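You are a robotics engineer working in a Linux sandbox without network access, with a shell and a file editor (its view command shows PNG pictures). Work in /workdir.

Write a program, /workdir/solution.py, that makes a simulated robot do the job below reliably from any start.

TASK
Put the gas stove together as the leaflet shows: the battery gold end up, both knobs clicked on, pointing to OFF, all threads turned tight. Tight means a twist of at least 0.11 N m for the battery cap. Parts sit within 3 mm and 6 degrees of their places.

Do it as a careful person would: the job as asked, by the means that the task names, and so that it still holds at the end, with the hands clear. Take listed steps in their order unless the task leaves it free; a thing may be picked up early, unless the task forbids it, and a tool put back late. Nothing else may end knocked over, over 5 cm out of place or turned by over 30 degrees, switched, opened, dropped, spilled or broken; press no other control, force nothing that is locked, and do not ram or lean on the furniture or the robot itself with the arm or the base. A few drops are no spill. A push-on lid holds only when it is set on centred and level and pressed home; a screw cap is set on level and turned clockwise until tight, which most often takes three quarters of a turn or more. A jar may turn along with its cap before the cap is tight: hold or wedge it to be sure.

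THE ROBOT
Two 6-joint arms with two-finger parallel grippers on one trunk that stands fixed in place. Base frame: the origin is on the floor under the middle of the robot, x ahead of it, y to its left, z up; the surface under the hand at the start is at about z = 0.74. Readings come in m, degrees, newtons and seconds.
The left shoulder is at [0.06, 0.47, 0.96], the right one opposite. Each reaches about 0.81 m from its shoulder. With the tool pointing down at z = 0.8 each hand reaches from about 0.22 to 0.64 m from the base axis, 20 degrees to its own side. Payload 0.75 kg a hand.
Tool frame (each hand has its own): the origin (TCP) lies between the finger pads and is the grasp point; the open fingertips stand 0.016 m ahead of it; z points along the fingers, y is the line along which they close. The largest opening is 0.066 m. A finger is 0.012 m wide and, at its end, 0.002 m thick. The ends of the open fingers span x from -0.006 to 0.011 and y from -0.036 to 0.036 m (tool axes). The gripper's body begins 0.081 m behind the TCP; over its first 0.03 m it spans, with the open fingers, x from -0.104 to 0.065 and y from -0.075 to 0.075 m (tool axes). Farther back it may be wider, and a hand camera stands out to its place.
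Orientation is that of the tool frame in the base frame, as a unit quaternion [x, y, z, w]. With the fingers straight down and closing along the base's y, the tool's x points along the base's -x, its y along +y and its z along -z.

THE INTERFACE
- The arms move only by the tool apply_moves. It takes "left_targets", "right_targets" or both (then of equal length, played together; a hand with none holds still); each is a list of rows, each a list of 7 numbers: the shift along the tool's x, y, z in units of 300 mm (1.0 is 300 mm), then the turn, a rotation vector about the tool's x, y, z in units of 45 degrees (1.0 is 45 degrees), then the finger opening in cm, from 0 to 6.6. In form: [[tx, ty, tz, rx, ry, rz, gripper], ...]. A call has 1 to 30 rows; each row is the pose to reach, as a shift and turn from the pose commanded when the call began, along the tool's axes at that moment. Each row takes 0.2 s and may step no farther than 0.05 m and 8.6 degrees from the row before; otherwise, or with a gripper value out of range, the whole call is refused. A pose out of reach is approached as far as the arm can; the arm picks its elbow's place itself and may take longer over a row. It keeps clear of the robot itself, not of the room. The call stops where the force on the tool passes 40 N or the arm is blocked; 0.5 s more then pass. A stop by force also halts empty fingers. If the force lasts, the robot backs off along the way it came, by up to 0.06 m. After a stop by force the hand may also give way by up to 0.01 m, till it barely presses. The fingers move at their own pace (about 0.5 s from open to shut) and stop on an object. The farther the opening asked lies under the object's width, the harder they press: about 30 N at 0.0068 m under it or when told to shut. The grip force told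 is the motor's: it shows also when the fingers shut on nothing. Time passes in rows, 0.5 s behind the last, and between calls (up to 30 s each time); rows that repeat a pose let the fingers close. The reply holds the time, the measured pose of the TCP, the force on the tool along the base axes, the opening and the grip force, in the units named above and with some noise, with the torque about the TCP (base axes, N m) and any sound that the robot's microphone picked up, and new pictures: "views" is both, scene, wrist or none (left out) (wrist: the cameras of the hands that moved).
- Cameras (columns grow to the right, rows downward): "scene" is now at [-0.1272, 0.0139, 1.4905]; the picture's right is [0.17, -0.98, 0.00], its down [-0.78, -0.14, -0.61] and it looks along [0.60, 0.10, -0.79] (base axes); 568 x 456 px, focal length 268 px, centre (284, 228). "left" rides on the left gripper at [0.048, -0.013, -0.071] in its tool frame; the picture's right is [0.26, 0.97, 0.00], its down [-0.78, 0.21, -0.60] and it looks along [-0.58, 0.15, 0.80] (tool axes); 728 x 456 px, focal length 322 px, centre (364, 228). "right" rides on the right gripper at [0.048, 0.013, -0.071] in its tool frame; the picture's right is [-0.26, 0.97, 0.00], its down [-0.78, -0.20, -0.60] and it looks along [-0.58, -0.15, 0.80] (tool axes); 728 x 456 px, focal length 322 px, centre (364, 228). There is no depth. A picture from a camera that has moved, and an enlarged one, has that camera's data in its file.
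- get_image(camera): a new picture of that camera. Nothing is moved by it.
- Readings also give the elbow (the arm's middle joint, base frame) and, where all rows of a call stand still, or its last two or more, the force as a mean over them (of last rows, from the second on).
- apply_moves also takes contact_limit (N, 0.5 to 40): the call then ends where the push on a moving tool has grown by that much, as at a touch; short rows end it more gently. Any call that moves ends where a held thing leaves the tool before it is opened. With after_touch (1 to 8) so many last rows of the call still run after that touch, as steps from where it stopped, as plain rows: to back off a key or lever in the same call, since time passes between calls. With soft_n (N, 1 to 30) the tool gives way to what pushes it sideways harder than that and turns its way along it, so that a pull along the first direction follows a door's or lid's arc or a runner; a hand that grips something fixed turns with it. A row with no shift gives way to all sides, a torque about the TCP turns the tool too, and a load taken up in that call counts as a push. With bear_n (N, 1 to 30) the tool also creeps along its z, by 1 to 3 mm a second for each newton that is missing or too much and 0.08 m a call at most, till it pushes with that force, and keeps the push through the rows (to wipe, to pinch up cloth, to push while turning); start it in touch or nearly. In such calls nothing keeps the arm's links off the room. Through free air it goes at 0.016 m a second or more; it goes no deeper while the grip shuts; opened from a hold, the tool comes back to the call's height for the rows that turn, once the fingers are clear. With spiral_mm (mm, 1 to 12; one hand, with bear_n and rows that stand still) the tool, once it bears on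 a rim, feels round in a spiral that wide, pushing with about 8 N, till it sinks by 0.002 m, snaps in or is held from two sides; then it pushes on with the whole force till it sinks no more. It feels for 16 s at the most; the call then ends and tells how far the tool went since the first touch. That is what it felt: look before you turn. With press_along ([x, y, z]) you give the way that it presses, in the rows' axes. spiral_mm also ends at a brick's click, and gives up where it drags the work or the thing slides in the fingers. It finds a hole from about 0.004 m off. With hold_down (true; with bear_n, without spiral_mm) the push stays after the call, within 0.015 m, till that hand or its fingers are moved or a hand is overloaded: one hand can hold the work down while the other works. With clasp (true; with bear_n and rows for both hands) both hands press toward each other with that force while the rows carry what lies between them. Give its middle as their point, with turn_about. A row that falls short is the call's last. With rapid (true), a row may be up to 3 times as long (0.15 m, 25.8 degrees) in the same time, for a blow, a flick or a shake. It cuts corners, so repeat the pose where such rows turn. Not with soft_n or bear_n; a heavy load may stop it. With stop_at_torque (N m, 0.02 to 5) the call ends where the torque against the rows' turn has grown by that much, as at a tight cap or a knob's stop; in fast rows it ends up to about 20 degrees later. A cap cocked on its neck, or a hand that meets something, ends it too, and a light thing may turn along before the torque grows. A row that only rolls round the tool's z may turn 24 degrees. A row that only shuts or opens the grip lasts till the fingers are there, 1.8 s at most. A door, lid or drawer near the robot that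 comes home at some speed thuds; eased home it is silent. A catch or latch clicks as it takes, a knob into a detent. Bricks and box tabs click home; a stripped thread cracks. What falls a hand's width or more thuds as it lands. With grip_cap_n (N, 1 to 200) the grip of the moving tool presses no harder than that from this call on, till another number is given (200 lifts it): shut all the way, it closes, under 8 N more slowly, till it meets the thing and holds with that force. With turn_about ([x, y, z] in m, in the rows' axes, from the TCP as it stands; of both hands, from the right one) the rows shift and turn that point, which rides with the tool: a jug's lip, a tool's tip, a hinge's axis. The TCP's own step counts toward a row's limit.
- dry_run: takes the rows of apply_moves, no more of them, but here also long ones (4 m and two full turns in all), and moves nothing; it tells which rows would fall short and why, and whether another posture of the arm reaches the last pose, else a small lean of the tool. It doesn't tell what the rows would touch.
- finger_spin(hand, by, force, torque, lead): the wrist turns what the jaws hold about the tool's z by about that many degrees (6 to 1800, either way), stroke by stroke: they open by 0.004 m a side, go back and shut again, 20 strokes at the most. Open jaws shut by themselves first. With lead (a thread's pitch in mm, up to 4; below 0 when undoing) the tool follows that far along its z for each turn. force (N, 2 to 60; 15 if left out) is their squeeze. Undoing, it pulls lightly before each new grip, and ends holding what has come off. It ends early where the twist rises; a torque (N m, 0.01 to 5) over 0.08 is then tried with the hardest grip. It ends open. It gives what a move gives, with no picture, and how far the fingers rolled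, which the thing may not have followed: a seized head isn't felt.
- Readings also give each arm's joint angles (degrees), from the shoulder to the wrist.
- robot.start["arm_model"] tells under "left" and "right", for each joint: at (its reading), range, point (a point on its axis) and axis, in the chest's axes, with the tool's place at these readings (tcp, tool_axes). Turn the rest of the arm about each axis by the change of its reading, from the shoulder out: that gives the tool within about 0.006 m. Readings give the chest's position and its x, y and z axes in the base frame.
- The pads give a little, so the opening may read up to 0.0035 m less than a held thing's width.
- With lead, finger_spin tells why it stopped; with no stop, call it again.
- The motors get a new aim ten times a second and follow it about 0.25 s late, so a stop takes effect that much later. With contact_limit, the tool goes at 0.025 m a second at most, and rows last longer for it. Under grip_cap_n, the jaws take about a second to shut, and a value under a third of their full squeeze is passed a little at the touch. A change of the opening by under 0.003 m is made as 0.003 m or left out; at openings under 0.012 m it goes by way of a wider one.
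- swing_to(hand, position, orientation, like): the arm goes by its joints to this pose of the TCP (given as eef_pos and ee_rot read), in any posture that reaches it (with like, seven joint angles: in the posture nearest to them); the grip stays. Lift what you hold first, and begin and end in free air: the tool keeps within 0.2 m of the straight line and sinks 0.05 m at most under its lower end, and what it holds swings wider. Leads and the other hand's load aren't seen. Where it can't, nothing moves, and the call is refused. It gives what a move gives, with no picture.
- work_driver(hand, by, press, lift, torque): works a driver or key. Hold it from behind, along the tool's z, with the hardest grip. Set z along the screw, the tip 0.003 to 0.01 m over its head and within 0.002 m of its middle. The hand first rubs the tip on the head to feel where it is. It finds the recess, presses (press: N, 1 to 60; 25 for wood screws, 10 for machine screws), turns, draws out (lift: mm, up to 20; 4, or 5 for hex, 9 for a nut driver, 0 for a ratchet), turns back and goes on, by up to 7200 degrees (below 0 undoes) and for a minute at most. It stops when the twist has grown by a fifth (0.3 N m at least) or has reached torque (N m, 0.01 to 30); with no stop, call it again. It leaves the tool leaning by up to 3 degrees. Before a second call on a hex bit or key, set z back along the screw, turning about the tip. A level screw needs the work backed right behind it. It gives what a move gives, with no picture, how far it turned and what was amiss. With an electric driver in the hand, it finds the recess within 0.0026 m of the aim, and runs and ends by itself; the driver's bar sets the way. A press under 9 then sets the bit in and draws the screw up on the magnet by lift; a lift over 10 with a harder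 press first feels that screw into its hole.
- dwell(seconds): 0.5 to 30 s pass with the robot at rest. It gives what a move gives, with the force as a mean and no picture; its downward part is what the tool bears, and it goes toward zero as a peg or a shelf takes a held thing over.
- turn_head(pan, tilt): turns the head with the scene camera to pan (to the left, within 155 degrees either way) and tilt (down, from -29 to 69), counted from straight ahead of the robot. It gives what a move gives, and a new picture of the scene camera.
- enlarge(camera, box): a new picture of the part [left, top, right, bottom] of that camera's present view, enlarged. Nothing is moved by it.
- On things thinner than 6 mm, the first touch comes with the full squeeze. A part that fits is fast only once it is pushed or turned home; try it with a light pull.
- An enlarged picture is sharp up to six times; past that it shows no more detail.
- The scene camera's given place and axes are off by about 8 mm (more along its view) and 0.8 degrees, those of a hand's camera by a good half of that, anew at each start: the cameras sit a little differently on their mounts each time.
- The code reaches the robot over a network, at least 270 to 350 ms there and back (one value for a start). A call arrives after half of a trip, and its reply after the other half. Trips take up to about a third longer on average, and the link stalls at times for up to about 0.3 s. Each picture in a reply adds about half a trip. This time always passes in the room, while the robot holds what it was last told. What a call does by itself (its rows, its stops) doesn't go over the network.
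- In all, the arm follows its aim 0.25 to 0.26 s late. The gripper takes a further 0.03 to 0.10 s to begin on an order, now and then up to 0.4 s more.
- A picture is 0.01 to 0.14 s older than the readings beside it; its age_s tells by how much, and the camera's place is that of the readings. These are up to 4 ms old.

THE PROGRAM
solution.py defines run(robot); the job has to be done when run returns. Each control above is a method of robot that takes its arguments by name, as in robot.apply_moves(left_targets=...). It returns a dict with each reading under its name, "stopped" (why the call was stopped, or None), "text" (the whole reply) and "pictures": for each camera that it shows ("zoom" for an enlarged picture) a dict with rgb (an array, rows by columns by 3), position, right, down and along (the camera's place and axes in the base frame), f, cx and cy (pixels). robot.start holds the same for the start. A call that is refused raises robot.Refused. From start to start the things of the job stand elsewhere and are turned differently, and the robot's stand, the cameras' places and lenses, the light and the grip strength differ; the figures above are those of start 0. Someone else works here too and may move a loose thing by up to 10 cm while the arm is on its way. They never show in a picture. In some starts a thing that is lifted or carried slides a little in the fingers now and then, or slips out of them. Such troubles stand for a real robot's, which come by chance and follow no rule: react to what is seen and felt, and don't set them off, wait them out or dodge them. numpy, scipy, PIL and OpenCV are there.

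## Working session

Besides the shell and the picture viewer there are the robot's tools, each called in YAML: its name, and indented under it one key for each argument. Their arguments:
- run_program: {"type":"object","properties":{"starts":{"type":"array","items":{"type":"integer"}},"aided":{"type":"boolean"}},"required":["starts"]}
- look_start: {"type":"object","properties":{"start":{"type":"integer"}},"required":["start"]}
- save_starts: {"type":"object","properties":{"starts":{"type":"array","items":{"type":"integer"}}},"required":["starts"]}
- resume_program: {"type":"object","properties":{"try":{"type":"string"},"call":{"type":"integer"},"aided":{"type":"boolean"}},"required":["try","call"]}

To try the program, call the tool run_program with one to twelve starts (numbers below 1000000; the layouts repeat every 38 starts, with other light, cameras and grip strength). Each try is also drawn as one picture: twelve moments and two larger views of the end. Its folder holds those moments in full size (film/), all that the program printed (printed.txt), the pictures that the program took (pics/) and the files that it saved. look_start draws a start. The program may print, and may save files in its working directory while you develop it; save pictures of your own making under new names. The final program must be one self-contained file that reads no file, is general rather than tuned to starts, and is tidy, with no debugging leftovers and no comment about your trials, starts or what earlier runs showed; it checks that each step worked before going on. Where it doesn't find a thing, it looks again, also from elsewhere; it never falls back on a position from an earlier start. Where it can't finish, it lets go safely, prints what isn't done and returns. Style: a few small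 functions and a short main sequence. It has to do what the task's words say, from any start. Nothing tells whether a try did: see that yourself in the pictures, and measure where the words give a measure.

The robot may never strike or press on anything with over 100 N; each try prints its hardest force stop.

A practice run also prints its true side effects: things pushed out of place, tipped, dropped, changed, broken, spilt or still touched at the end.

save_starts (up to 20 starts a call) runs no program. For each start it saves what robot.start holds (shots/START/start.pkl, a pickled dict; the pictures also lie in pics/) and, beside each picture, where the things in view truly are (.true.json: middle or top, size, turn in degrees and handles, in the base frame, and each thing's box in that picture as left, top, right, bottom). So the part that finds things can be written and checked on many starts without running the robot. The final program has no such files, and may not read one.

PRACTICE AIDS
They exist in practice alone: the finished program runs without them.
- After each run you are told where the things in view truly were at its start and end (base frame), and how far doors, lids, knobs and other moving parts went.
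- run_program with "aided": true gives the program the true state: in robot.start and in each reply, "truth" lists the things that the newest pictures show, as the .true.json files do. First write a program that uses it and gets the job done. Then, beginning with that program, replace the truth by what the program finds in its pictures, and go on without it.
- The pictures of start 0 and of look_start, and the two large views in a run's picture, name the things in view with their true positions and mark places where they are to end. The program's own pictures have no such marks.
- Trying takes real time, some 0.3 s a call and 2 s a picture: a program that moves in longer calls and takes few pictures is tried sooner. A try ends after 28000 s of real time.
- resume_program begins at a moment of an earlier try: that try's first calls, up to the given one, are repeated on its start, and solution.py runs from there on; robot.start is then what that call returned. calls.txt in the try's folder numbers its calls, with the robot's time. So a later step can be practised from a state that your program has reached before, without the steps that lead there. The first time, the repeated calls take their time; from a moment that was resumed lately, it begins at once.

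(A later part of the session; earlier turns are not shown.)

```bash
cd /workdir && cat src/6_handling.py
```

```text
# ---------------------------------------------------------------- handling

def holding(arm, hold):
    return max(hold.width - 0.0055, 0.0005) < arm.width < hold.width + 0.003


def inspect(bench, part, plan):
    """The part's pose as the hand sees it from close by."""
    arm, shape = plan.arm, part.kind.shape
    arm.grip = OPEN
    bench.travel(arm, plan.source @ viewing(plan.grip, shape))
    view = arm.look()
    seen = match(view, part.kind, plan.source, 0.012, 0.0045, 0.1 if lean(plan.source) > 3 else 0.005)
    note("  inspect", part.name, seen.share, (seen.pose - plan.source)[:3, 3] * 1e3, "turn", np.degrees(untwist(inv(plan.source) @ seen.pose)[3:]))
    show(view, shape, seen.pose)
    if seen.share < 0.5 or abs(heading(inv(plan.source) @ seen.pose)) > 15:
        raise Trouble("it is no longer as it was seen")
    return steadied(seen.pose)


def pick(part, plan):
    """Closes the fingers on the part and notes how it lies in them."""
    arm, hold, depth = plan.arm, plan.hold, depth_of(plan.grip, part.kind.shape)

    def short(distance):
        return part.pose @ shift(*distance * outward(plan.grip)) @ plan.grip

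    arm.grip, arm.snapped = hold.opening, False
    arm.move(short(depth + 0.012), step=0.015)
    arm.settle(short(depth + 0.004), 0.0013)
    arm.settle(short(0.004), 0.0015, 1)
    arm.settle(short(0), 0.0013, 2)
    if norm((arm.pose - short(0))[:3, 3]) > 0.0025:
        arm.settle(short(0), 0.002, 3)
    if norm((arm.pose - short(0))[:3, 3]) > 0.005:
        raise Trouble("something is in the fingers' way")
    arm.set_grip(hold.width - 0.009, grip_cap_n=200)
    note("  gripped", arm.width, (arm.pose - short(0))[:3, 3] * 1e3)
    if not holding(arm, hold):
        raise Trouble("the fingers did not close on it")
    held, middle = inv(arm.pose) @ part.pose, turn("z", hold.angle) @ shift(hold.along, hold.across)
    arm.held = shift(y=(inv(plan.grip) @ middle - held @ middle)[1, 3]) @ held


def sight_held(arm, view, shape):
    """Corrects the part's pose in the fingers by the picture; tells how well the part is seen there."""
    expected, span = arm.pose @ arm.held, np.arange(-0.009, 0.0091, 0.0015)
    slack = [0.002, 0.002, 0.002, 0.04, 0.04, 0.03 * (shape in (KNOB, SUPPORT))]
    pose, share = refine(view, shape.outline, [expected], np.zeros((1, 3)), slack)
    if share < 0.8:
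        tips = arm.pose @ shift(0.004, 0, 0.012)
        poses = [tips @ turn("y", pitch) @ turn("x", bank) @ inv(tips) @ expected
                 for pitch in (0, -5, 5, -10, 10, -16, 16) for bank in (0, -3, 3, -8, 8)]
        other, better = refine(view, shape.outline, poses, grid(span, [0], span) @ arm.pose[:3, :3].T, slack)
        deeper = norm((other - view.pose)[:3, 3]) - norm((pose - view.pose)[:3, 3])     # depth is easily mistaken
        pose, share = (other, better) if better > share + 0.12 + 35 * abs(deeper) else (pose, share)
    note("  held", share, (inv(expected) @ pose)[:3, 3] * 1e3, np.degrees(untwist(inv(expected) @ pose)[3:]))
    show(view, shape, pose)
    if share > 0.35:
        arm.held = inv(arm.pose) @ pose
    return share


def sight_seat(bench, view, seat, onto=None):
    """The seat's pose as this view has it, from the holes and rims of the hob and from what the part goes onto."""
    marks = moved(inv(seat) @ bench.stove, STOVE_EDGES)
    if not onto:
        return fit(view, lambda eye: marks, seat, [0.0007, 0.0007, 0.0004, 0.001, 0.001, 0.002], (6, 4, 2, 2))[0]
    foot, span = (0, 0, HOB + onto[1] - seat[2, 3]), np.arange(-0.0045, 0.0046, 0.0015)
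    marks = marks[view.shows(carry(seat, marks[:, :3]))]
    pose, share = refine(view, lambda eye: np.vstack([marks, placed(onto[0], foot, eye)]), [seat],
                         grid(span, span, (-0.003, -0.0015, 0, 0.0015, 0.003)), [0.002, 0.002, 0.001] + [0.005] * 3)
    note("  onto", share, (pose - seat)[:3, 3] * 1e3)
    return shift(*(pose - seat)[:3, 3]) @ seat if share > 0.35 and apart(pose, seat) < 0.0055 else sight_seat(bench, view, seat)


def present(bench, part, arm, target, depth):
    """Brings the held part over the target and looks how it lies in the fingers; gives the view past it."""
    bench.travel(arm, shift(z=depth + 0.012) @ target @ inv(arm.held), part)
    view = arm.look()
    sight_held(arm, view, part.kind.shape)
    if not part.kind.shape.wide:
        view.hide(carry(arm.pose @ arm.held, part.kind.shape.edges[:, :3]))
    return view


def feel_in(arm, goal, enough):
    """Lowers the part to the goal; while it stands on a rim, circles and then pecks round. Tells whether it got there."""
    def height():
        return arm.pose[2, 3] - goal[2, 3]

    arm.move(shift(z=-0.002) @ goal, step=0.002)
    note("  down", (arm.pose - goal)[:3, 3] * 1e3, arm.force)
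    for radius in (0.002, 0.003, 0.0045):
        if height() > enough:
            arm.move(*[shift(*point) @ goal for point in circle(0, 0, max(height() - 0.004, -0.002), radius, 10)[:, :3]])
            arm.move(shift(z=-0.002) @ goal, step=0.002)
            note("  wiggle", radius, (arm.pose - goal)[:3, 3] * 1e3, arm.force)
    for x, y in circle(0, 0, 0, 0.0023, 6)[[0, 3, 1, 4, 2, 5], :2]:
        if height() > enough:
            arm.settle(shift(x, y, height() + 0.003) @ goal, 0.001, 2)
            arm.move(shift(x, y, -0.002) @ goal, step=0.002)
            note("  wiggle peck", (arm.pose - goal)[:3, 3] * 1e3, arm.force)
    return height() < enough


def insert(bench, part, plan):
    """Puts the held part into its seat, and in the middle of its play if it is stacked; gives the tool's pose there."""
    arm, kind = plan.arm, part.kind
    depth, target = kind.entry - kind.rest, shift(z=kind.rest - kind.seat) @ plan.target
    for _ in range(2):
        view = present(bench, part, arm, target, depth)
        goal = sight_seat(bench, view, target, kind.onto) @ inv(arm.held)
        note("  seat", (goal @ arm.held - target)[:3, 3] * 1e3)
        arm.settle(shift(z=depth + 0.006) @ goal, 0.0012, 2)
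        arm.settle(shift(z=depth + 0.003) @ goal, 0.0008, 4)
        levels = [depth - 0.008, 0] if depth > 0.0105 else [0]
        if all(feel_in(arm, shift(z=level) @ goal, min(depth / 2, 0.004)) for level in levels) or kind.shape.wide:
            if kind.shape in FLAMES + CAPS:
                goal = sight_seat(bench, view, target) @ inv(arm.held)
                arm.settle(shift(z=arm.pose[2, 3] + 0.001 - goal[2, 3]) @ goal, 0.0006, 3)
                note("  centred", (arm.pose - goal)[:3, 3] * 1e3, arm.force)
            return goal
    raise Trouble("it does not go in")


def put_down(bench, part, plan, pose):
    arm = plan.arm
    goal = sight_seat(bench, present(bench, part, arm, pose, 0.004), pose) @ inv(arm.held)
    arm.settle(shift(z=0.006) @ goal, 0.0015, 2)
    arm.move(shift(z=-0.002) @ goal, step=0.002)
    note("  put", (arm.pose - goal)[:3, 3] * 1e3, arm.force)
    part.pose = pose
    let_go(part, plan)


def let_go(part, plan):
    arm, shape = plan.arm, part.kind.shape
    arm.move(arm.pose)
    grip, arm.held = inv(arm.held), None
    arm.set_grip(plan.hold.opening)
    frame = arm.pose @ inv(grip)
    arm.move(frame @ shift(*(depth_of(grip, shape) + 0.005) * outward(grip)) @ grip, step=0.008)
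    arm.grip = OPEN
    arm.move(frame @ viewing(grip, shape))


def click_on(arm, goal):
    """Presses the knob on, harder and harder and giving way sideways, until it is heard to snap."""
    for depth in np.arange(0.005, 0.05, 0.003):
        if arm.snapped or norm(arm.force) > 35:
            break
        goal = shift(*0.0001 * arm.force[:2]) @ goal
        arm.move(shift(z=-depth) @ goal, step=0.003)
        note("  press", (arm.pose - goal)[:3, 3] * 1e3, arm.force, heard(arm.reply))
    return arm.snapped


def tighten(plan, goal):
    """Screws the battery cap down stroke by stroke, until the twist has risen well over what tight needs."""
    arm, grip, cap = plan.arm, inv(plan.arm.held), goal @ plan.arm.held
    middle, centre = bearing(arm.side, cap[:3, 3]), shift(*cap[:3, 3])
    half = max(a for a in range(15, 61, 5)
               if a == 15 or all(strain(arm.side, centre @ turn("z", middle + b) @ grip) < np.inf for b in (a, -a)))
    start, turned_by, twists = middle + wrap(heading(cap) - middle), 0, [0]

    def at(angle, press=0.0):
        height = max(centre[2, 3] - HOB - PITCH * turned_by / 360, 0)
        return shift(*centre[:2, 3], HOB + height - press) @ turn("z", angle) @ grip

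    while turned_by < 1500:
        arm.set_grip(0, grip_cap_n=28)
        stroke = np.arange(start, middle - half, -4.0)[1:]
        for angles in np.array_split(stroke, 1 + len(stroke) // 10) if len(stroke) else []:
            arm.move(*[at(angle, 0.002) for angle in angles])
            turned_by += 4 * len(angles)
            note("  stroke", turned_by, ((arm.pose @ inv(grip))[:3, 3] - [*centre[:2, 3], HOB]) * 1e3, arm.force, arm.torque, arm.width, heard(arm.reply))
            twists.append(arm.torque)
            if min(twists[-2:]) > TIGHT or twists[-1] > 1.6 * TIGHT:
                return True
        arm.move(arm.pose)
        arm.set_grip(plan.hold.opening)
        start, grip = middle + half, plan.grip
        arm.move(*[at(angle) for angle in np.linspace(middle - half, start, 9)])
        arm.settle(at(start), 0.0015, 2)
    return False


def sits(bench, name, seat):
    """Whether the head camera sees a part of this name level and the right way up in the seat."""
    kind, view = KINDS[name], bench.head_view(seat[:3, 3])
    seat = sight_seat(bench, view, seat)
    seen = match(view, kind, seat, 0.009, tilt=0.1, floor=kind.sunk)
    flipped = match(view, kind, seat @ kind.shape.resting(tip=180), 0.009, 0.0075)
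    note("  sits", name, seen.share, (seen.pose - seat)[:3, 3] * 1e3, "lean", lean(seen.pose), "turn", wrap(heading(seen.pose) - heading(seat)), seen.evidence, flipped.evidence)
    show(view, kind.shape, seen.pose, kind.sunk)
    head_check(bench, kind, seat)
    return (seen.share > 0.6 and seen.evidence > max(flipped.evidence - 5, 5) and apart(seen.pose, seat) < 0.0027
            and np.radians(lean(seen.pose)) * kind.shape.radius < 0.0016 and abs(wrap(heading(seen.pose) - heading(seat))) < 6)


def at_seat(part, seat):
    aligned = part.kind.shape is not KNOB or abs(wrap(heading(part.pose) - heading(seat))) < 5
    return apart(part.pose, seat) < 0.005 and lean(part.pose) < 10 and aligned


def in_place(bench, part, seat):
    """Whether the part is fitted as it lies, mishap or not."""
    shape = part.kind.shape
    return at_seat(part, seat) and (part.fast or shape not in (LID, KNOB)) and (shape is KNOB or sits(bench, part.name, seat))


def next_carry(bench, part, seat):
    """What to carry next, and how: the part or, if no hand can get at it, a neighbour, elsewhere on the table."""
    plan = bench.route(part, seat)
    if plan:
        return part, plan
    for other in sorted(bench.parts, key=lambda other: apart(other.pose, part.pose)):
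        if other is not part and not other.fitted and apart(other.pose, part.pose) < 0.07 + other.kind.shape.radius:
            spots = [halt for halt in bench.halts(other) if halt[2, 3] < TABLE + 0.001 and apart(halt, part.pose) > 0.12]
            for spot in sorted(spots, key=lambda spot: apart(spot, other.pose))[:4]:
                plan = bench.route(other, spot)
                if plan and plan.direct:
                    return other, plan._replace(direct=False)
    raise Trouble("no hand can get at it")


def advance(bench, part, plan):
    """Carries the part once: into its seat, or to a spot from which it can be got there."""
    arm, shape = plan.arm, part.kind.shape
    bench.failures.append((part.name, arm, plan.hold, plan.tilt))
    part.pose = inspect(bench, part, plan)
    pick(part, plan)
    try:
        if not plan.direct:
            put_down(bench, part, plan, plan.target)
        elif shape in (LID, KNOB) and at_seat(part, plan.target):
            goal, arm.snapped = arm.pose, part.fast
        else:
            part.fast = False
            goal = insert(bench, part, plan)
    except Trouble:
        if arm.held is not None and holding(arm, plan.hold):
            put_down(bench, part, plan, part.pose)
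        raise
    if plan.direct:
        part.pose = plan.target
        part.fast = tighten(plan, goal) if shape is LID else shape is not KNOB or click_on(arm, goal)
        let_go(part, plan)
        part.fitted = part.fast and sits(bench, part.name, plan.target)
        if not part.fitted:
            raise Trouble("it does not sit right" if part.fast else "it is not fast")
    bench.failures.pop()


def retreat(arm):
    """Opens the fingers and lifts the hand clear."""
    for _ in range(3):
        try:
            arm.held = None
            arm.set_grip(min(arm.width + 0.014, OPEN))
            return arm.move(shift(z=np.clip(0.93 - arm.pose[2, 3], 0, 0.05)) @ arm.pose, step=0.01)
        except Trouble:
            continue


def fit_part(bench, name, place):
    """Does one step of the leaflet, with a new look and a new try after each mishap."""
    before, part, mishap = bench.overlook(), None, False
    for _ in range(14):
        try:
            if mishap and part in bench.parts:
                bench.trace(part, place, before)
            seat, mishap = bench.seat(name, place), False
            part = bench.find(name, seat)
            if not part:
                break
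            if in_place(bench, part, seat):
                part.pose, part.fitted = seat, True
            else:
                part, plan = next_carry(bench, part, seat)
                advance(bench, part, plan)
            if part.fitted:
                return
        except Trouble as trouble:
            mishap = True
            print(f"{name}: {trouble}")
            note("TROUBLE", name, trouble)
            for arm in bench.arms:
                retreat(arm)
    raise Trouble(f"the {name} could not be {'fitted' if part else 'found'}")


def run(robot):
    bench, steps = Bench(robot), list(STEPS)
    try:
        bench.find_stove()
        while steps:
            fit_part(bench, *steps[0])
            steps.pop(0)
        print("The stove is put together.")
    except Trouble as trouble:
        for arm in bench.arms:
            retreat(arm)
        print(f"Stopped, as {trouble}. Not done:", ", ".join(name for name, _ in steps))
```

```bash
cd /workdir && cat src/5_bench.py
```

```text
# ---------------------------------------------------------------- the bench

class Part:
    def __init__(self, name, pose):
        self.name, self.kind, self.pose = name, KINDS[name], pose
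        self.fast = self.fitted = False     # fast: clicked on or screwed tight


def on_hob(T):
    return shift(T[0, 3], T[1, 3], HOB) @ turn("z", heading(T))


def gripping(hold, tilt):
    """The tool's pose in the frame of the part that it holds."""
    half, t = (hold.high - hold.low) / 2, np.radians(tilt)
    back = np.clip((half - 0.005 * abs(np.sin(t))) / abs(np.cos(t)), 0.001, 0.008)
    return (turn("z", hold.angle) @ tool((hold.along, hold.across, hold.low + half), 0, tilt)
            @ turn("z", hold.bank) @ shift(-0.0039 + 0.076 * back, 0, back - 0.016))


def outward(grip):
    """The way in which the hand leaves a part, in the part's frame: along its axis unless it is held from the side."""
    return -grip[:3, 2] if abs(grip[2, 2]) < 0.4 else np.array([0, 0, -np.sign(grip[2, 2])])


def depth_of(grip, shape):
    """How far the fingers have to go that way to be clear of the part."""
    return (shape.edges[:, :3] @ outward(grip)).max() - (carry(grip, finger(0, 1, [0])) @ outward(grip)).min()


def viewing(grip, shape):
    """The pose from which the hand looks at a part before it takes it and after it has let go."""
    away = 0.02 + shape.radius / 4
    return shift(*away * outward(grip)) @ grip @ shift(z=-away)


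Plan = namedtuple("Plan", "arm hold tilt grip source target direct")


class Bench:
    """The arms, the stove and the parts, as far as they are known."""

    def __init__(self, robot):
        self.robot, self.parts, self.failures = robot, [], []
        self.arms = [Arm(robot, side) for side in SIDE]
        self.overview = self.eye = None         # the head camera's first picture, and its pose as it is to the stove
        self.stove = self.leaflet = None

    def find_stove(self):
        """Finds the stove and the leaflet with the head camera, and sets the arms and all cameras right by the stove."""
        for arm in self.arms:
            arm.move(parked(arm.side))
        for tilt in (None, 45, 60, 52):
            reply = self.robot.turn_head(pan=0, tilt=tilt) if tilt else self.robot.get_image(camera="scene")
            self.overview = reply["pictures"]["scene"]
            view = table_view(self.robot, self.overview, camera_pose(self.overview))
            seen, _, _, holes = locate_stove(view, shift(0.5, 0, HOB), 0.4)
            self.stove, eye = on_hob(seen), inv(seen) @ view.pose
            self.leaflet, share = locate_leaflet(View(self.overview, self.stove @ eye), self.stove)
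            note("leaflet", share, self.leaflet[:3, 3] * 1e3, heading(self.leaflet))
            if holes >= 6 and share > 0.6:
                break
        if holes < 6:
            raise Trouble("the stove is not in sight")
        for arm, burners in zip(self.arms, (BURNERS, BURNERS[::-1])):
            self.survey(arm, carry(self.stove, np.pad(burners, ((0, 0), (0, 1)))))
        self.eye = self.stove @ eye

    def survey(self, arm, burners):
        """Looks at the near and the far burner from several sides to learn how the arm and its camera are off."""
        for far, back, up, swing, tilt in ((0, 0.12, 0.17, 0, 0), (0, 0.10, 0.11, 50, 0), (0, 0.10, 0.11, -50, 0),
                                           (0, 0.11, 0.05, 0, 40), (0, 0.07, 0.20, 20, -15), (0, 0.10, 0.07, -25, 15),
                                           (0, 0.08, 0.08, 25, 5), (1, 0.16, 0.10, 0, 25), (1, 0.10, 0.06, 15, 42),
                                           (1, 0.12, 0.07, -25, 35)):
            burner = burners[far]
            azimuth = bearing(arm.side, burner) + swing
            arm.move(tool(burner + carry(turn("z", azimuth), (-back, 0, up)), azimuth, tilt), rest=1)
            if not arm.fingertips:
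                sight_fingers(arm, arm.look(with_fingers=True))
                self.stove = calibrate(self.arms, self.stove)
            if sight_stove(arm, self.stove):
                self.stove = calibrate(self.arms, self.stove)
        arm.move(shift(z=0.1) @ arm.pose, parked(arm.side))
        note(arm.side, len(arm.sightings), arm.offsets, arm.mount_error[:3] * 1e3, np.degrees(arm.mount_error[3:]), self.stove[:3, 3] * 1e3)

    def missing(self):
        names = [part.name for part in self.parts]
        return [name for name in KINDS if names.count(name) < sum(name == step for step, _ in STEPS)]

    def ground(self):
        """Spots on the hob and on the table round it, 3 mm apart."""
        x, y = grid(np.arange(-0.32, 0.48, 0.003), np.arange(-0.645, 0.65, 0.003)).T
        hob = (abs(x) < 0.135) & (abs(y) < 0.25)
        spots = carry(self.stove, np.c_[x, y, np.where(hob, 0, TABLE - HOB)])
        return spots[(hob | (self.leaflet_gap(spots) > 0.01)) & (spots[:, 0] > 0.19)]

    def take_stock(self, view, reach):
        """Adds the missing parts that the view shows upright on the table."""
        view.hide(grid((0.16, 0.182), (-0.6, 0.6), [0.83]))
        view.hide(carry(self.stove, grid((-0.135, 0.135), (-0.25, 0.25), (-0.06, 0))))
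        view.hide(carry(self.stove @ self.leaflet, LEAFLET))
        spots = self.ground()
        spots = spots[(spots[:, 2] < HOB - 0.01) & view.shows(spots + [0, 0, 0.02]) & (norm(spots - view.pose[:3, 3], axis=1) < reach)]
        found = [(seen, name) for name in self.missing() for seen in search(view, KINDS[name], spots) if seen.share > 0.6]
        for seen, name in sorted(found, key=lambda entry: -entry[0].evidence):
            if name in self.missing() and all(apart(seen.pose, part.pose) > 0.7 * (KINDS[name].shape.radius + part.kind.shape.radius)
                                              for part in self.parts):
                self.parts.append(Part(name, upright(seen.pose)))
                note("found", name, seen.share, seen.evidence, seen.pose[:3, 3] * 1e3)

    def seat(self, name, place):
        return self.stove @ shift(*place, KINDS[name].seat) @ turn("z", 45 * (KINDS[name].shape is SUPPORT))

    def head_view(self, point=None):
        """The head camera's enlarged picture of the point, or of the whole table, with both arms out of the way."""
        for arm in self.arms:
            self.park(arm)
        if point is None:
            return table_view(self.robot, self.overview, self.eye)
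        u, v = View(self.overview, self.eye).pixel(point)
        return View(self.robot.enlarge(camera="scene", box=[u - 47, v - 38, u + 47, v + 38])["pictures"]["zoom"], self.eye)

    def overlook(self):
        """The picture of the whole table. If it shows that the stove has been pushed, the stove is followed."""
        view = self.head_view()
        stove, _, share = fit(view, lambda eye: STOVE_EDGES, self.stove, [0.005, 0.005, 0, 0, 0, 0.02], (10, 6, 3, 2, 2))
        note("stove", share, (stove - self.stove)[:3, 3] * 1e3, heading(stove) - heading(self.stove))
        if share > 0.4 and norm(carry(stove - self.stove, HOLES), axis=1).max() > 0.0012:
            for part in self.parts:
                part.pose = stove @ inv(self.stove) @ part.pose if part.fitted else part.pose
            self.stove = on_hob(stove)
        return view

    def hand_view(self, point, shape):
        """The nearer hand's picture of a place, from as low as is safe."""
        arm = min(self.arms, key=lambda arm: norm(shoulder(arm.side) - point))
        azimuth = bearing(arm.side, point)
        for up in np.arange(0.04 + 1.3 * shape.radius + shape.height / 2, 0.3, 0.015):
            goal = eased(arm.side, tool(point + carry(turn("z", azimuth), (-0.2 * up, 0, up)), azimuth))
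            if self.clearance(carry(goal, hand_points(OPEN))) > 0.035:
                break
        arm.grip = OPEN
        self.travel(arm, goal)
        return arm.look()

    def trace(self, part, place, before):
        """Seeks a part after a mishap, however it lies: where the table looks changed since before, and where it was."""
        head = self.overlook()
        kind, shape, ground, seat = part.kind, part.kind.shape, self.ground(), self.seat(part.name, place)
        spots = np.vstack([ground + [0, 0, z] for z in np.arange(min(shape.radius - shape.height / 2, 0), 0.04, 0.012)])
        spots = spots[spots[:, 2] < HOB + 0.04 - shape.radius / 4][::1 + shape.wide]
        leads = [seen for near in head.changes(before, spots + [0, 0, shape.height / 2])
                 for seen in likeliest(kind, search(head, kind, spots[near], fallen=True), head)]
        note("leads", [(shape.bounds(s.pose)[0] * 1e3, round(lean(s.pose)), round(float(s.share), 2), round(s.evidence)) for s in leads])
        twins = [other.pose for other in self.parts if other is not part and other.kind.paint[0] == kind.paint[0]
                 and (other.name == part.name or not other.fitted)]
        found = list(leads)
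        for pose in [seen.pose for seen in leads] + [part.pose]:
            middle = shape.bounds(pose)[0]
            view = self.hand_view(middle - [0, 0, shape.height / 2], shape)
            close = (search(view, kind, spots[norm(spots[:, :2] - middle[:2], axis=1) < 0.035], fallen=True)
                     + search(view, kind, ground[norm(ground[:, :2] - middle[:2], axis=1) < 0.035])
                     + [match(view, kind, pose, 0.006, 0.0075, 0.15)])
            if apart(pose, seat) < 0.035:
                close.append(match(view, kind, seat, 0.006, 0.003, 0.1, kind.sunk, np.arange(24) * kind.period / 24))
            found += likeliest(kind, [seen for seen in close if all(apart(seen.pose, twin) > 0.015 for twin in twins)], view, head)
            note("trace", part.name, middle * 1e3, [(shape.bounds(s.pose)[0] * 1e3, round(lean(s.pose)), round(float(s.share), 2), round(s.evidence)) for s in found[len(leads):][-1:]])
            keep(view, part.name, spots[norm(spots[:, :2] - middle[:2], axis=1) < 0.035], seat)
        found = [seen for seen in found if seen.share > 0.55]
        if found:
            part.pose = steadied(max(found, key=evidence).pose)
            note("  at", shape.bounds(part.pose)[0] * 1e3, lean(part.pose))
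        else:
            self.parts.remove(part)

    def find(self, name, seat):
        """The loose part of this name that lies best for the seat, if any; one that is missing is sought first."""
        if name in self.missing():
            self.take_stock(self.head_view(), 2.0)
        for angle, arm in itertools.product((-65, -30, 10), self.arms):
            if name in self.missing():
                azimuth = angle * SIDE[arm.side]
                self.travel(arm, tool(carry(shift(*shoulder(arm.side)) @ turn("z", azimuth), (0.27, 0, 0.02)), azimuth, -12))
                self.take_stock(arm.look(), 0.5)
        side = np.sign(seat[1, 3] - self.stove[1, 3])
        return max((part for part in self.parts if part.name == name and not part.fitted), default=None,
                   key=lambda part: side * part.pose[1, 3] + (part.pose[2, 3] > TABLE + 0.02 or lean(part.pose) > 3))

    def leaflet_gap(self, points):
        x, y, z = np.moveaxis(carry(inv(self.stove @ self.leaflet), points), -1, 0)
        return np.maximum.reduce([0.49 * z - 0.87 * x, abs(y) - 0.21, z - 0.265]) - 0.005

    def clearance(self, points, *spared):
        """The least distance (over the last but one axis) of the points from all but the things at the spared places."""
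        x, y, z = np.moveaxis(carry(inv(self.stove), points), -1, 0)
        gaps = [z + HOB - TABLE, np.maximum(points[..., 0] - 0.18, points[..., 2] - 0.83), 0.65 - y,
                np.maximum.reduce([abs(x) - 0.135, abs(y) - 0.25, z]), self.leaflet_gap(points)]
        fixtures = [(WELL, 0.017, 0.012), ((0.1, -0.26), 0.02, -0.02)]
        fixtures += [(place, 0.01, 0.02) for place in BURNERS] + [(place, 0.003, 0.013) for place in STEMS]
        things = [(carry(self.stove, (*place, 0)), radius, HOB + height, False) for place, radius, height in fixtures]
        things += [(*part.kind.shape.bounds(part.pose), part.kind.shape is DRIP and lean(part.pose) < 3) for part in self.parts]
        for middle, radius, top, dish in things:
            if all(norm(middle[:2] - other[:2]) > 0.012 for other in spared):
                beside = np.hypot(points[..., 0] - middle[0], points[..., 1] - middle[1]) - radius
                gaps.append(np.maximum(abs(beside) - 0.003 if dish else beside, points[..., 2] - top))
        return np.minimum.reduce(gaps).min(-1)

    def stance(self, arm, part, grip, opening, pose, sweep):
        """The cost of the best way to hold the part at this pose, and the pose spun accordingly."""
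        shape, period = part.kind.shape, part.kind.period
        first = 0 if period or lean(pose) > 3 else bearing(arm.side, pose[:3, 3]) - facing(pose @ grip)
        frames = pose @ np.array([turn("z", first + angle) for angle in range(0, 360, period or 15)])
        tools = frames @ grip
        frames = frames[(tools[:, 2, 2] < -0.48) & (norm(tools[:, :3, 3] - HAND * tools[:, :3, 2] - shoulder(arm.side), axis=1) < 0.596)]
        if not len(frames):
            return np.inf, pose
        grips = [turn("z", -sweep) @ grip, turn("z", sweep) @ grip, shift(*0.03 * outward(grip)) @ grip, viewing(grip, shape)]
        points = np.vstack([carry(T, hand_points(opening)) for T in grips[1 - bool(sweep):2] + grips[3:]])
        room = self.clearance(carry_all(frames, points), shape.bounds(pose)[0], shape.bounds(part.pose)[0])
        costs = [(roll(arm.side, T) / 120) ** 2 + ((180 - lean(T)) / 40) ** 2 for T in frames @ grip] + 300 * np.maximum(0.012 - room, 0)
        best = np.inf, pose
        for k in np.argsort(costs):
            if room[k] > 0.002 and costs[k] < best[0]:
                cost = costs[k] + max(strain(arm.side, frames[k] @ T) for T in grips)
                best = min(best, (cost, frames[k]), key=lambda entry: entry[0])
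        return best

    def halts(self, part):
        """Poses on the hob and on the table in which the part can be put down on its way, or turned up if it has fallen."""
        shape, period = part.kind.shape, part.kind.period
        spots = [(x, y, 0) for x, y in grid((-0.09, -0.03), np.arange(-0.18, 0.19, 0.06))
                 if x - shape.radius > -0.132 and abs(y) + shape.radius < 0.245]
        spots += [(x, y, TABLE - HOB) for x, y in grid([-0.205], np.arange(-0.24, 0.25, 0.06)) if shape.radius < 0.04]
        spots += [(x, y, TABLE - HOB) for x, y in grid((-0.12, 0), (-0.45, -0.37, 0.37, 0.45))]
        dishes = [other.pose for other in self.parts if other.kind.shape is DRIP and other is not part]
        spots = [self.stove @ shift(*spot) for spot in spots]
        spin = np.degrees(np.arctan2(part.pose[2, 1], -part.pose[2, 0])) * bool(period)
        ways = [shape.resting(azimuth, tip, spin * bool(tip)) for tip in (0, 90, 180) if tip < lean(part.pose) + 35
                for azimuth in range(0, 360 if tip == 90 else period or 1, 60 if period == 360 else 45)]
        return [spot @ way for spot in spots if all(apart(spot, dish) > 0.066 for dish in dishes) for way in ways
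                if self.clearance(carry(shift(z=0.012) @ spot @ way, shape.edges[:, :3]), shape.bounds(part.pose)[0]) > 0.0115]

    def route(self, part, seat):
        """The first carry of the easiest way to the seat, if any: straight there, or by way of halts and new holds."""
        choices = [(arm, hold, tilt) for arm in self.arms for hold in part.kind.holds for tilt in hold.tilts]
        extra = [hold.cost + 0.8 * (hold.across * SIDE[arm.side] > 0.01) + 1.5 * self.failures.count((part.name, arm, hold, tilt))
                 for arm, hold, tilt in choices]
        grips = [gripping(hold, tilt) for _, hold, tilt in choices]

        def stances(pose, sweep=0):
            return [self.stance(arm, part, grip, hold.opening, pose, sweep) for (arm, hold, _), grip in zip(choices, grips)]

        table = [stances(part.pose), stances(seat, 20 * (part.kind.shape is LID))]
        if part.kind.shape is KNOB:         # only a hold on its bar keeps it pointing to OFF
            table[1] = [(np.inf if hold.cost else cost, pose) for (cost, pose), (_, hold, _) in zip(table[1], choices)]
        if min(take[0] for take in table[0]) < np.inf and min(take[0] + put[0] + more for take, put, more in zip(*table, extra)) > 5:
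            table += [stances(halt) for halt in self.halts(part)]
        costs = np.array([[cost for cost, _ in row] for row in table])
        places = np.array([row[0][1][:2, 3] for row in table])
        legs = np.array([(row + costs + extra).min(1) for row in costs]) + norm(places[:, None] - places, axis=2)
        onward = np.where(np.arange(len(table)) == 1, 0, np.inf)
        for _ in range(4):
            onward[2:] = 3 + (legs + onward).min(1)[2:]
        stop = (legs[0] + onward).argmin()
        if legs[0, stop] + onward[stop] == np.inf:
            return None
        k = (costs[0] + costs[stop] + extra).argmin()
        note("plan", part.name, choices[k][0].side, "direct" if stop == 1 else "relay", round(legs[0, stop] + onward[stop], 1), choices[k][1][:3], choices[k][2], table[0][k][1][:3, 3] * 1e3, round(lean(table[0][k][1])), table[stop][k][1][:3, 3] * 1e3, round(lean(table[stop][k][1])))
        return Plan(*choices[k], grips[k], table[0][k][1], table[stop][k][1], stop == 1)

    def park(self, arm):
        if apart(arm.pose, parked(arm.side)) > 0.03 or arm.pose[2, 3] < 1.1:
            self.glide(arm, parked(arm.side))

    def travel(self, arm, goal, part=None):
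        self.park(self.arms[self.arms[0] is arm])
        self.glide(arm, goal, part)

    def course(self, arm, goal):
        """Poses on the way to the goal: round the leaflet, and turning the way that the wrist allows."""
        corners = [arm.pose, goal]
        for k, end in enumerate([arm.pose, goal]):
            x, y, _ = carry(inv(self.stove), end[:3, 3])
            if x > 0.08 and abs(y) > 0.25 and apart(arm.pose, goal) > 0.15:
                corners.insert(1 if k == 0 else -1, shift(0.05 - x) @ end)
        path = [arm.pose]
        for A, B in zip(corners, corners[1:]):
            swing = roll(arm.side, B) + bearing(arm.side, B[:3, 3]) - roll(arm.side, A) - bearing(arm.side, A[:3, 3])
            unswung = shift(*B[:3, 3]) @ turn("z", -swing) @ shift(*-B[:3, 3]) @ B
            steps = between(A, unswung, min(0.025, max(apart(A, B), 0.001) * 10 / max(abs(swing), 1)), 7)
            path += [shift(*T[:3, 3]) @ turn("z", swing * (k + 1) / len(steps)) @ shift(*-T[:3, 3]) @ T
                     for k, T in enumerate(steps)]
        return path

    def glide(self, arm, goal, part=None):
        """Up, across and down to the goal. A part is carried low over what lies under it, so that it cannot fall far."""
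        path, points, spared = self.course(arm, goal), hand_points(OPEN), []
        floor = np.array([T[2, 3] for T in path])
        if part:
            edges = part.kind.shape.edges
            points = np.vstack([hand_points(arm.width), carry(arm.held, edges[::1 + len(edges) // 120, :3])])
            spared, floor = [part.kind.shape.bounds(part.pose)[0]], np.r_[floor[0] + 0.02, np.full(len(path) - 2, floor.min()), floor[-1]]
        rises = np.arange(0, 0.25, 0.005)
        cloud = carry_all([eased(arm.side, shift(z=z - T[2, 3]) @ T) for T, z in zip(path, floor)], points)
        room = np.array([self.clearance(cloud + [0, 0, rise + 0.004 * bool(part)], *spared) for rise in rises])
        aloft = self.clearance(cloud + np.maximum(HOB + 0.09 - cloud[..., 2:].min(1, keepdims=True), 0) * [0, 0, 1], *spared)
        tight = room < np.minimum(0.018, aloft - 0.002)
        heights = floor + ((rises + 0.005)[:, None] * tight).max(0)
        if part:
            heights = grey_closing(maximum_filter1d(heights, 3, mode="nearest"), 4, mode="nearest")
        else:
            heights = np.maximum(floor, min(max(heights[tight.any(0)], default=0), 1.0))
        arm.droop = np.zeros(3)
        arm.move(*[shift(z=z - T[2, 3]) @ T for T, z in zip(path, heights)], goal)
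        if arm.adrift:
            arm.anchor()
```

```bash
cd /workdir && cat src/1_geometry.py src/2_shapes.py
```

```text
"""Puts the gas stove together in the order of its leaflet."""
import itertools
from collections import namedtuple
from operator import attrgetter

import cv2
import numpy as np
from scipy.ndimage import grey_closing, maximum_filter1d
from scipy.optimize import least_squares
from scipy.spatial.transform import Rotation

inv, norm = np.linalg.inv, np.linalg.norm
SIDE = {"left": 1, "right": -1}
TABLE, HOB = 0.74, 0.81          # heights of the table and of the stove's top plate
OPEN = 0.066                     # the fingers' widest opening
PITCH, TIGHT = 0.002, 0.25       # the battery cap's thread, and the twist read (with friction) when it is tight
ZOOM = 3                         # enlargement of the head camera's view of the table


class Trouble(Exception):
    """A step did not work out."""


# ---------------------------------------------------------------- poses (4 x 4 matrices; metres and degrees)

def turn(axis, degrees):
    c, s = np.cos(np.radians(degrees)), np.sin(np.radians(degrees))
    i, j = {"x": (1, 2), "y": (2, 0), "z": (0, 1)}[axis]
    T = np.eye(4)
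    T[i, i], T[i, j], T[j, i], T[j, j] = c, -s, s, c
    return T


def shift(x=0.0, y=0.0, z=0.0):
    T = np.eye(4)
    T[:3, 3] = x, y, z
    return T


def twist(v):
    T = shift(*v[:3])
    T[:3, :3] = Rotation.from_rotvec(v[3:]).as_matrix()
    return T


def untwist(T):
    return np.r_[T[:3, 3], Rotation.from_matrix(T[:3, :3]).as_rotvec()]


def carry(T, points):
    return np.asarray(points) @ T[:3, :3].T + T[:3, 3]


def carry_all(poses, points):
    poses = np.asarray(poses)
    return points @ poses[:, :3, :3].transpose(0, 2, 1) + poses[:, None, :3, 3]


def wrap(degrees, period=360):
    return (degrees + period / 2) % period - period / 2


def heading(T):
    return np.degrees(np.arctan2(T[1, 0] - T[0, 1], T[0, 0] + T[1, 1]))


def lean(T):
    return np.degrees(np.arccos(np.clip(T[2, 2], -1, 1)))


def upright(T):
    return shift(*T[:3, 3]) @ turn("z", heading(T))


def steadied(T):
    """A measured pose, set upright unless it clearly leans."""
    return T if lean(T) > 3 else upright(T)


def apart(A, B):
    return norm(A[:2, 3] - B[:2, 3])


def tool(point, azimuth=0.0, tilt=0.0):
    """Fingers down, tipped forward by tilt towards the azimuth, closing level."""
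    return shift(*point) @ turn("z", azimuth) @ turn("y", 180 - tilt)


def between(A, B, step, angle):
    """Poses on the straight way from A to B, at most step and angle apart."""
    spin = untwist(inv(A) @ B)[3:]
    n = int(max(norm(B[:3, 3] - A[:3, 3]) / step, np.degrees(norm(spin)) / angle)) + 1
    return [shift(*(B[:3, 3] - A[:3, 3]) * k / n) @ A @ twist(np.r_[0, 0, 0, spin * k / n])
            for k in range(1, n + 1)]


def grid(*axes):
    return np.array(list(itertools.product(*axes)), float)


# ---------------------------------------------------------------- kinematics

UPPER, FORE, HAND = (0.05955, 0.0, 0.3), 0.3, 0.1997


def shoulder(side):
    return np.array([0.06, 0.47 * SIDE[side], 0.96])


def bearing(side, point):
    way = np.asarray(point)[:2] - shoulder(side)[:2]
    return np.degrees(np.arctan2(way[1], way[0]))


def facing(T):
    """The azimuth of a tool pose."""
    return np.degrees(np.arctan2(-T[0, 1], T[1, 1]))


def roll(side, T):
    """How far the tool is turned away from the arm's own direction."""
    return wrap(facing(T) - bearing(side, T[:3, 3]))


def forward(side, q):
    return (shift(*shoulder(side)) @ turn("z", q[0]) @ turn("y", q[1]) @ shift(*UPPER) @ turn("y", q[2])
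            @ shift(z=FORE) @ turn("z", q[3]) @ turn("y", q[4]) @ turn("z", q[5]) @ shift(z=HAND))


def inverse(side, T):
    """Joint angles (elbow up) for a tool pose; the arm is stretched if the pose is too far."""
    w = T[:3, 3] - HAND * T[:3, 2] - shoulder(side)
    upper, crook = norm(UPPER), np.arctan2(UPPER[0], UPPER[2])
    bend = np.arccos(np.clip((w @ w - upper ** 2 - FORE ** 2) / (2 * upper * FORE), -1, 0.965))
    lift = np.arctan2(norm(w[:2]), w[2]) - np.arctan2(FORE * np.sin(bend), upper + FORE * np.cos(bend))
    q = np.degrees([np.arctan2(w[1], w[0]), lift - crook, bend + crook])
    R = (turn("z", q[0]) @ turn("y", q[1] + q[2])).T @ T
    wrist = np.arctan2(R[1, 2], R[0, 2]), np.arccos(np.clip(R[2, 2], -1, 1)), np.arctan2(R[2, 1], -R[2, 0])
    return np.r_[q, np.degrees(wrist)]


def strain(side, T):
    """How hard the pose is on the arm: 0 if it is easy, infinite if it is out of reach or the wrist would flip."""
    reach = norm(T[:3, 3] - HAND * T[:3, 2] - shoulder(side))
    _, lift, _, swivel, pitch, spin = inverse(side, T)
    if reach > 0.596 or lift > 68 or abs(swivel) > 80 or not 14 < pitch < 120 or abs(spin) > 165:
        return np.inf
    return 40 * max(reach - 0.56, 0) + max(25 - pitch, 0) / 10


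def eased(side, T):
    """The pose, drawn in until it is within reach and tipped until the wrist is bent neither too little nor too much."""
    for _ in range(60):
        waist, _, _, swivel, pitch, _ = inverse(side, T)
        plane = shift(*T[:3, 3]) @ turn("z", waist)
        if norm(T[:3, 3] - HAND * T[:3, 2] - shoulder(side)) > 0.597:
            T = plane @ shift(-0.002) @ inv(plane) @ T
        elif not 13 < pitch < 122 or abs(swivel) > 81:
            T = plane @ turn("y", 1 if pitch < 122 else -1) @ inv(plane) @ T
        else:
            break
    return T


# ---------------------------------------------------------------- shapes

def circle(x, y, z, r, n=24, sign=0):
    """Edge samples: point, tangent, and 1 if the outside is known to be the brighter side."""
    a = (np.arange(n) + 0.5) * 2 * np.pi / n
    c, s, o = np.cos(a), np.sin(a), np.ones(n)
    return np.stack([x + r * c, y + r * s, z * o, -s, c, 0 * o, sign * o], 1)


def line(a, b, n):
    a, b = np.array(a, float), np.array(b, float)
    points = a + (b - a) * (np.arange(n)[:, None] + 0.5) / n
    return np.hstack([points, np.tile([*(b - a) / norm(b - a), 0], (n, 1))])


def moved(T, edges):
    return np.hstack([carry(T, edges[:, :3]), edges[:, 3:6] @ T[:3, :3].T, edges[:, 6:]])


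class Shape:
    """A solid made of turned profiles (x, y, [(r, z), ...]) and boxes (heading, low corner, high corner), in mm."""

    def __init__(self, profiles, boxes=()):
        self.profiles = [(np.array([x, y]) / 1000, np.array(corners) / 1000) for x, y, corners in profiles]
        self.boxes = [(turn("z", angle), np.array(low) / 1000, np.array(high) / 1000) for angle, low, high in boxes]
        self.sections, edges = [], []
        for centre, corners in self.profiles:
            section = cv2.fillPoly(np.zeros((400, 400), np.uint8), [np.int32(corners * 4000 + 0.5)], 1)
            self.sections.append(cv2.erode(section, np.ones((3, 3))))
            edges += [circle(*centre, z, r, int(8 + 1200 * r)) for r, z in corners if r > 0]
        for frame, low, high in self.boxes:
            for a in itertools.product(*zip(low, high)):
                for k in np.flatnonzero((a == low) & (high - low > 0.007)):
                    ends = carry(frame, [a, np.where(np.arange(3) == k, high, a)])
                    edges.append(line(*ends, int(400 * (high - low)[k]) + 1))
        self.edges = np.vstack(edges)
        self.radius, self.height = norm(self.edges[:, :2], axis=1).max(), self.edges[:, 2].max()
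        self.wide = bool(self.radius > 0.05)

    def holds(self, points):
        inside = np.zeros(points.shape[:-1], bool)
        for (centre, _), section in zip(self.profiles, self.sections):
            r, z = norm(points[..., :2] - centre, axis=-1), points[..., 2]
            inside |= (section[tuple(np.clip(np.int32(np.array([z, r]) * 4000 + 0.5), 0, 399))] > 0) & (z > 0)
        for frame, low, high in self.boxes:
            local = points @ frame[:3, :3]
            inside |= ((local > low + 0.0003) & (local < high - 0.0003)).all(-1)
        return inside

    def outline(self, eye, floor=-1.0):
        """The edges that are seen from the eye; the last column marks those against the background."""
        edges = [self.edges]
        for centre, corners in self.profiles:
            way = eye[:2] - centre
            for (r, low), (above, high) in zip(corners, np.roll(corners, -1, 0)):
                for side in (1, -1) * int(r == above and high > low + 0.003):
                    a = np.arctan2(way[1], way[0]) + side * np.arccos(min(r / norm(way), 1))
                    x, y = centre + r * np.array([np.cos(a), np.sin(a)])
                    edges.append(line((x, y, low), (x, y, high), int(400 * (high - low)) + 1))
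        edges = np.vstack(edges)
        edges = edges[edges[:, 2] >= floor]
        ray = (eye - edges[:, :3]) / norm(eye - edges[:, :3], axis=1, keepdims=True)
        steps = np.geomspace(0.001, 1.6 * self.radius + self.height, 22)[:, None, None]
        seen = ~self.holds(edges[:, :3] + steps * ray).any(0)
        edges, ray = edges[seen], ray[seen]
        return np.column_stack([edges, ~self.holds(edges[:, :3] - steps * ray).any(0)])

    def resting(self, azimuth=0.0, tip=0.0, spin=0.0):
        """The pose at which it rests on the origin, spun about its axis and then tipped towards the azimuth."""
        T = turn("z", azimuth) @ turn("y", tip) @ turn("z", spin)
        return shift(*-T[:2, 2] * self.height / 2, -carry(T, self.edges[:, :3])[:, 2].min()) @ T

    def bounds(self, T):
        """The middle, the radius and the top of an upright cylinder round it at the pose T."""
        middle, up, half = T[:3, 3] + T[:3, 2] * self.height / 2, abs(T[2, 2]), self.height / 2
        out = np.sqrt(max(1 - up ** 2, 0))
        return middle, min(self.radius + out * half, np.hypot(self.radius, half)), middle[2] + up * half + out * self.radius


def turned(*corners):
    return Shape([(0, 0, corners)])


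def base_shape(r, recess):
    return turned((10.6, 0), (r, 0), (r, 24), (recess + 1.5, 24), (recess, 22.3), (recess, 17.2), (10.6, 17))


def flame_shape(r, spigot):
    return turned((12.5, 0), (spigot, 0), (spigot, 6.3), (r, 6.3), (r, 15.2), (r - 2, 17.5), (14, 17.5), (12.5, 16))


def cap_shape(r):
    return turned((0, 0), (11.9, 0), (11.9, 6.5), (r, 6.5), (r, 13.7), (r - 2, 16), (0, 16))


NECK_WALL = (13.5, 0), (16.45, 0), (16.45, 9), (15.45, 10), (14.2, 10), (13.5, 9.3)
NECK, LOADED_NECK = turned(*NECK_WALL), Shape([(0, 0, NECK_WALL), (0, 0, [(0, 0), (12.9, 0), (12.9, 18), (12, 19), (0, 19)])])
JET = turned((0, 0), (33, 0), (33, 2.3), (31, 4.2), (10, 4.2), (10, 18.2), (7.8, 20.3), (2.3, 20.3), (2.3, 10), (0, 10))
BASES = base_shape(28.8, 21.8), base_shape(23.4, 17.3)
FLAMES = flame_shape(36, 21.2), flame_shape(27.8, 16.7)
CAPS = cap_shape(21.8), cap_shape(17.2)
BATTERY = turned((0, 0), (12, 0), (12.9, 1), (12.9, 33), (12.9, 48), (12, 49), (3.3, 49), (3.3, 50), (0, 50))
LID = turned((0, 21), (17, 21), (17, 0), (20.25, 0), (20.25, 22.3), (18.8, 24), (0, 24))
DRIP = turned((34.2, 0.3), (66, 0.7), (66, 15.6), (63.2, 15.6), (63, 3), (34.2, 2.5))
KNOB = Shape([(0, 0, [(0, 0), (18, 0), (18, 13), (16.3, 15.3), (0, 15.3)])],
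             [(0, (-16.3, -5.5, 15), (16.3, 5.5, 27)), (0, (4, -1.55, 27), (16, 1.55, 27.6))])
SUPPORT = Shape([(0, 0, [(79.5, 17), (84.5, 17), (84.5, 23), (79.5, 23)])]
                + [(x, y, [(0, 0), (3, 0), (3, 17), (0, 17)]) for x, y in ((82, 0), (0, 82), (-82, 0), (0, -82))],
                [(a, (r, -2.5, low), (86.7, 2.5, high)) for a in (0, 90, 180, 270)
                 for r, low, high in ((77.3, 23, 52), (30.3, 52, 63.7))])

# Where and how the fingers take a part, in its own frame: the direction of the hand, the place along and across it,
# the lowest and highest level gripped, the width there, the opening to come with, how much worse than the best hold
# it is, the tilts that the hand may have, and how far it is rolled about its fingers.
TILTS = (-45, -30, -15, 0, 10, 20, 30, 38, 45, 52, 60)
SIDEWAYS, FROM_BELOW = (-90, 75, 90, 105), (-135, -120, 120, 135, 150, 180)
Hold = namedtuple("Hold", "angle along across low high width opening cost tilts bank", defaults=[0, TILTS, 0])
# paint: a colour and the radius and height at which it shows; period: the turn after which a part looks the same.
# Heights over the hob: where the part meets its seat, how far the hand lowers it, and where it sits in the end.
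# onto: the shape that it goes onto, and that one's height over the hob; sunk: how much of it is hidden in the seat.
Kind = namedtuple("Kind", "shape paint period holds entry rest seat onto sunk", defaults=[None, 0])


def holds_across(width, low, high, *below):
    """Holds across a round part: from above, from the side and, at the levels given for that, from below."""
    hold, middle = Hold(0, 0, 0, low, high, width, min(width + 0.02, OPEN)), (low + high) / 2
    return ([hold, hold._replace(low=middle - 0.012, high=middle + 0.012, tilts=SIDEWAYS)]
            + [hold._replace(low=low, high=high, tilts=FROM_BELOW) for low, high in below])


def holds_by_faces(radius, low, high):
    """Holds, this far from the axis, on the two faces of a round part that lies on its side."""
    middle, width = (low + high) / 2, high - low
    return [Hold(0, -radius, 0, middle - 0.012, middle + 0.012, width, min(width + 0.018, OPEN), 3, [90], bank) for bank in (90, -90)]


BATTERY_HOLDS = (holds_across(0.026, 0.032, 0.048)
                 + [Hold(0, 0, 0, low, low + 0.012, 0.026, 0.036, 2, (-115, -90, -65, 65, 90, 115)) for low in (0.002, 0.036)]
                 + holds_by_faces(0, 0, 0.05))
DRIP_HOLDS = [Hold(0, 0, across, 0.0055, 0.016, 0.003, 0.023) for across in (0.0645, -0.0645)]
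SUPPORT_HOLDS = ([Hold(0, along, 0, 0.051, 0.064, 0.005, 0.025, cost) for along, cost in ((-0.042, 0), (0.042, 0.5), (-0.07, 2))]
                 + [Hold(0, -0.078, 0, 0.051, 0.064, 0.005, 0.025, 3, range(24, 61, 4))])
FLAME_HOLDS = ([Hold(0, 0, across, 0.007, 0.017, 0.025, 0.036, 0, TILTS[1:7]) for across in (0.023, -0.023)]
               + [Hold(0, 0, 0, 0, 0.0055, 0.0424, 0.062, 0, FROM_BELOW)] + holds_by_faces(0.031, 0.0063, 0.0175))
KNOB_HOLDS = ([Hold(angle, 0, 0, 0.0165, 0.027, 0.0106, 0.026) for angle in (0, 180)]
              + [hold._replace(angle=angle, cost=2, tilts=tilts) for angle in range(0, 360, 45) for hold, tilts in
                 zip(holds_across(0.0356, 0.004, 0.014, (0.002, 0.012)), ((-45, 0, 20, 45), (-90, 90), (-135, 135)))])
KINDS = {
    "battery": Kind(BATTERY, ("brass", 0.008, 0.049), 0, BATTERY_HOLDS, 0.012, -0.016, -0.03, (NECK, 0), 0.042),
    "battery cap": Kind(LID, ("red", 0.012, 0.024), 0,
                        holds_across(0.041, 0.008, 0.022, (0, 0.014)) + holds_by_faces(0.016, 0, 0.024),
                        0.014, 0.004, 0, (LOADED_NECK, 0)),
    "drip ring": Kind(DRIP, ("grey", 0.045, 0.003), 0, DRIP_HOLDS, 0.004, 0, 0, (JET, 0)),
    "large base": Kind(BASES[0], ("grey", 0.026, 0.024), 0,
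                       holds_across(0.0576, 0.01, 0.024, (0, 0.014)) + holds_by_faces(0.024, 0, 0.024),
                       0.02, 0.004, 0.004, (JET, 0)),
    "small base": Kind(BASES[1], ("grey", 0.021, 0.024), 0,
                       holds_across(0.0468, 0.01, 0.024, (0, 0.014)) + holds_by_faces(0.019, 0, 0.024),
                       0.02, 0.004, 0.004, (JET, 0)),
    "large flame ring": Kind(FLAMES[0], ("brass", 0.024, 0.0175), 0, FLAME_HOLDS, 0.0278, 0.0212, 0.0212, None, 0.0066),
    "small flame ring": Kind(FLAMES[1], ("brass", 0.02, 0.0175), 0,
                             holds_across(0.056, 0.005, 0.016, (0.0065, 0.0145)) + holds_by_faces(0.015, 0, 0.0175),
                             0.0278, 0.0212, 0.0212, (BASES[1], 0.004), 0.0066),
    "large burner cap": Kind(CAPS[0], ("black", 0.012, 0.016), 0,
                             holds_across(0.044, 0.0075, 0.015, (0.0065, 0.013)) + holds_by_faces(0.008, 0, 0.016),
                             0.0387, 0.032, 0.032, (FLAMES[0], 0.0212), 0.0067),
    "small burner cap": Kind(CAPS[1], ("black", 0.01, 0.016), 0,
                             holds_across(0.035, 0.0075, 0.015, (0.0065, 0.013)) + holds_by_faces(0.008, 0, 0.016),
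                             0.0387, 0.032, 0.032, (FLAMES[1], 0.0212), 0.0067),
    "pan support": Kind(SUPPORT, ("black", 0.082, 0.021), 90, SUPPORT_HOLDS, 0, -0.007, -0.007, None, 0.007),
    "knob": Kind(KNOB, ("black", 0.012, 0.015), 360, KNOB_HOLDS, 0.013, 0.0015, 0),
}

# The stove, from the middle of its top: x away from the robot, y to the left.
WELL, BURNERS, STEMS = (0.07, 0), [(0.025, 0.135), (0.025, -0.135)], [(-0.1002, 0.0617), (-0.1002, -0.0617)]
HOLES = np.array([(x + i, y + j, 0) for x, y in BURNERS for i, j in grid((0.058, -0.058), (0.058, -0.058))])
STOVE_EDGES = np.vstack([circle(*hole, 0.00433, 16, 1) for hole in HOLES]
                        + [circle(x + 0.021, y, 0, 0.0026, 8) for x, y in STEMS]
                        + [line((0.135, y, 0), (-0.135, y, 0), 24) for y in (0.25, -0.25)]
                        + [line((0.135, 0.25, 0), (0.135, -0.25, 0), 40)])
STOVE_EDGES = np.pad(STOVE_EDGES, ((0, 0), (0, 1)))
LEAFLET = np.array([(0, 0.21, 0), (0.15, 0.21, 0.265), (0.15, -0.21, 0.265), (0, -0.21, 0)])   # its corners, from its foot
STEPS = ([("battery", WELL), ("battery cap", WELL)] + [("drip ring", place) for place in BURNERS]
         + [(f"{size} {name}", place) for name in ("base", "flame ring", "burner cap")
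            for size, place in zip(("large", "small"), BURNERS)]
         + [("pan support", place) for place in BURNERS] + [("knob", place) for place in STEMS])


def placed(shape, point, eye):
    """The outline of a shape that stands at the point."""
    return moved(shift(*point), shape.outline(eye - point))


def bare_hob(eye):
    return np.vstack([STOVE_EDGES] + [placed(shape, (*place, 0), eye) for shape, place in zip((NECK, JET, JET), (WELL, *BURNERS))])


def finger(width, side, backs):
    """Corners of a finger's cross sections at these distances behind its tip, in the tool's frame."""
    return np.array([(x, side * (width / 2 + y), 0.016 - back) for back in backs
                     for x in (-0.001 - 0.356 * back, 0.0088 + 0.204 * back) for y in (0, 0.0021 + 0.425 * back)])


def finger_edges(side):
    tip, base = finger(OPEN, side, [0]), finger(OPEN, side, [0.04])
    return np.vstack([line(tip[3], base[3], 20), line(tip[0], base[0] + [0, side * 0.0039, 0], 20),
                      line(tip[0], tip[2], 8)])


HAND_BODY = np.vstack([grid((-0.035, 0, 0.035), np.linspace(-0.075, 0.075, 7), [-0.081]),
                       grid((-0.104, -0.07, 0.065), (-0.025, 0, 0.025), [-0.081]),
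                       grid([0.062], (-0.025, 0, 0.025), [-0.062]),
                       grid((-0.1, 0.06), (-0.05, 0.05), (-0.13, -0.2))])


def hand_points(width):
    return np.vstack([HAND_BODY] + [finger(width, side, np.arange(0.007, 0.08, 0.014)) for side in (1, -1)])
```

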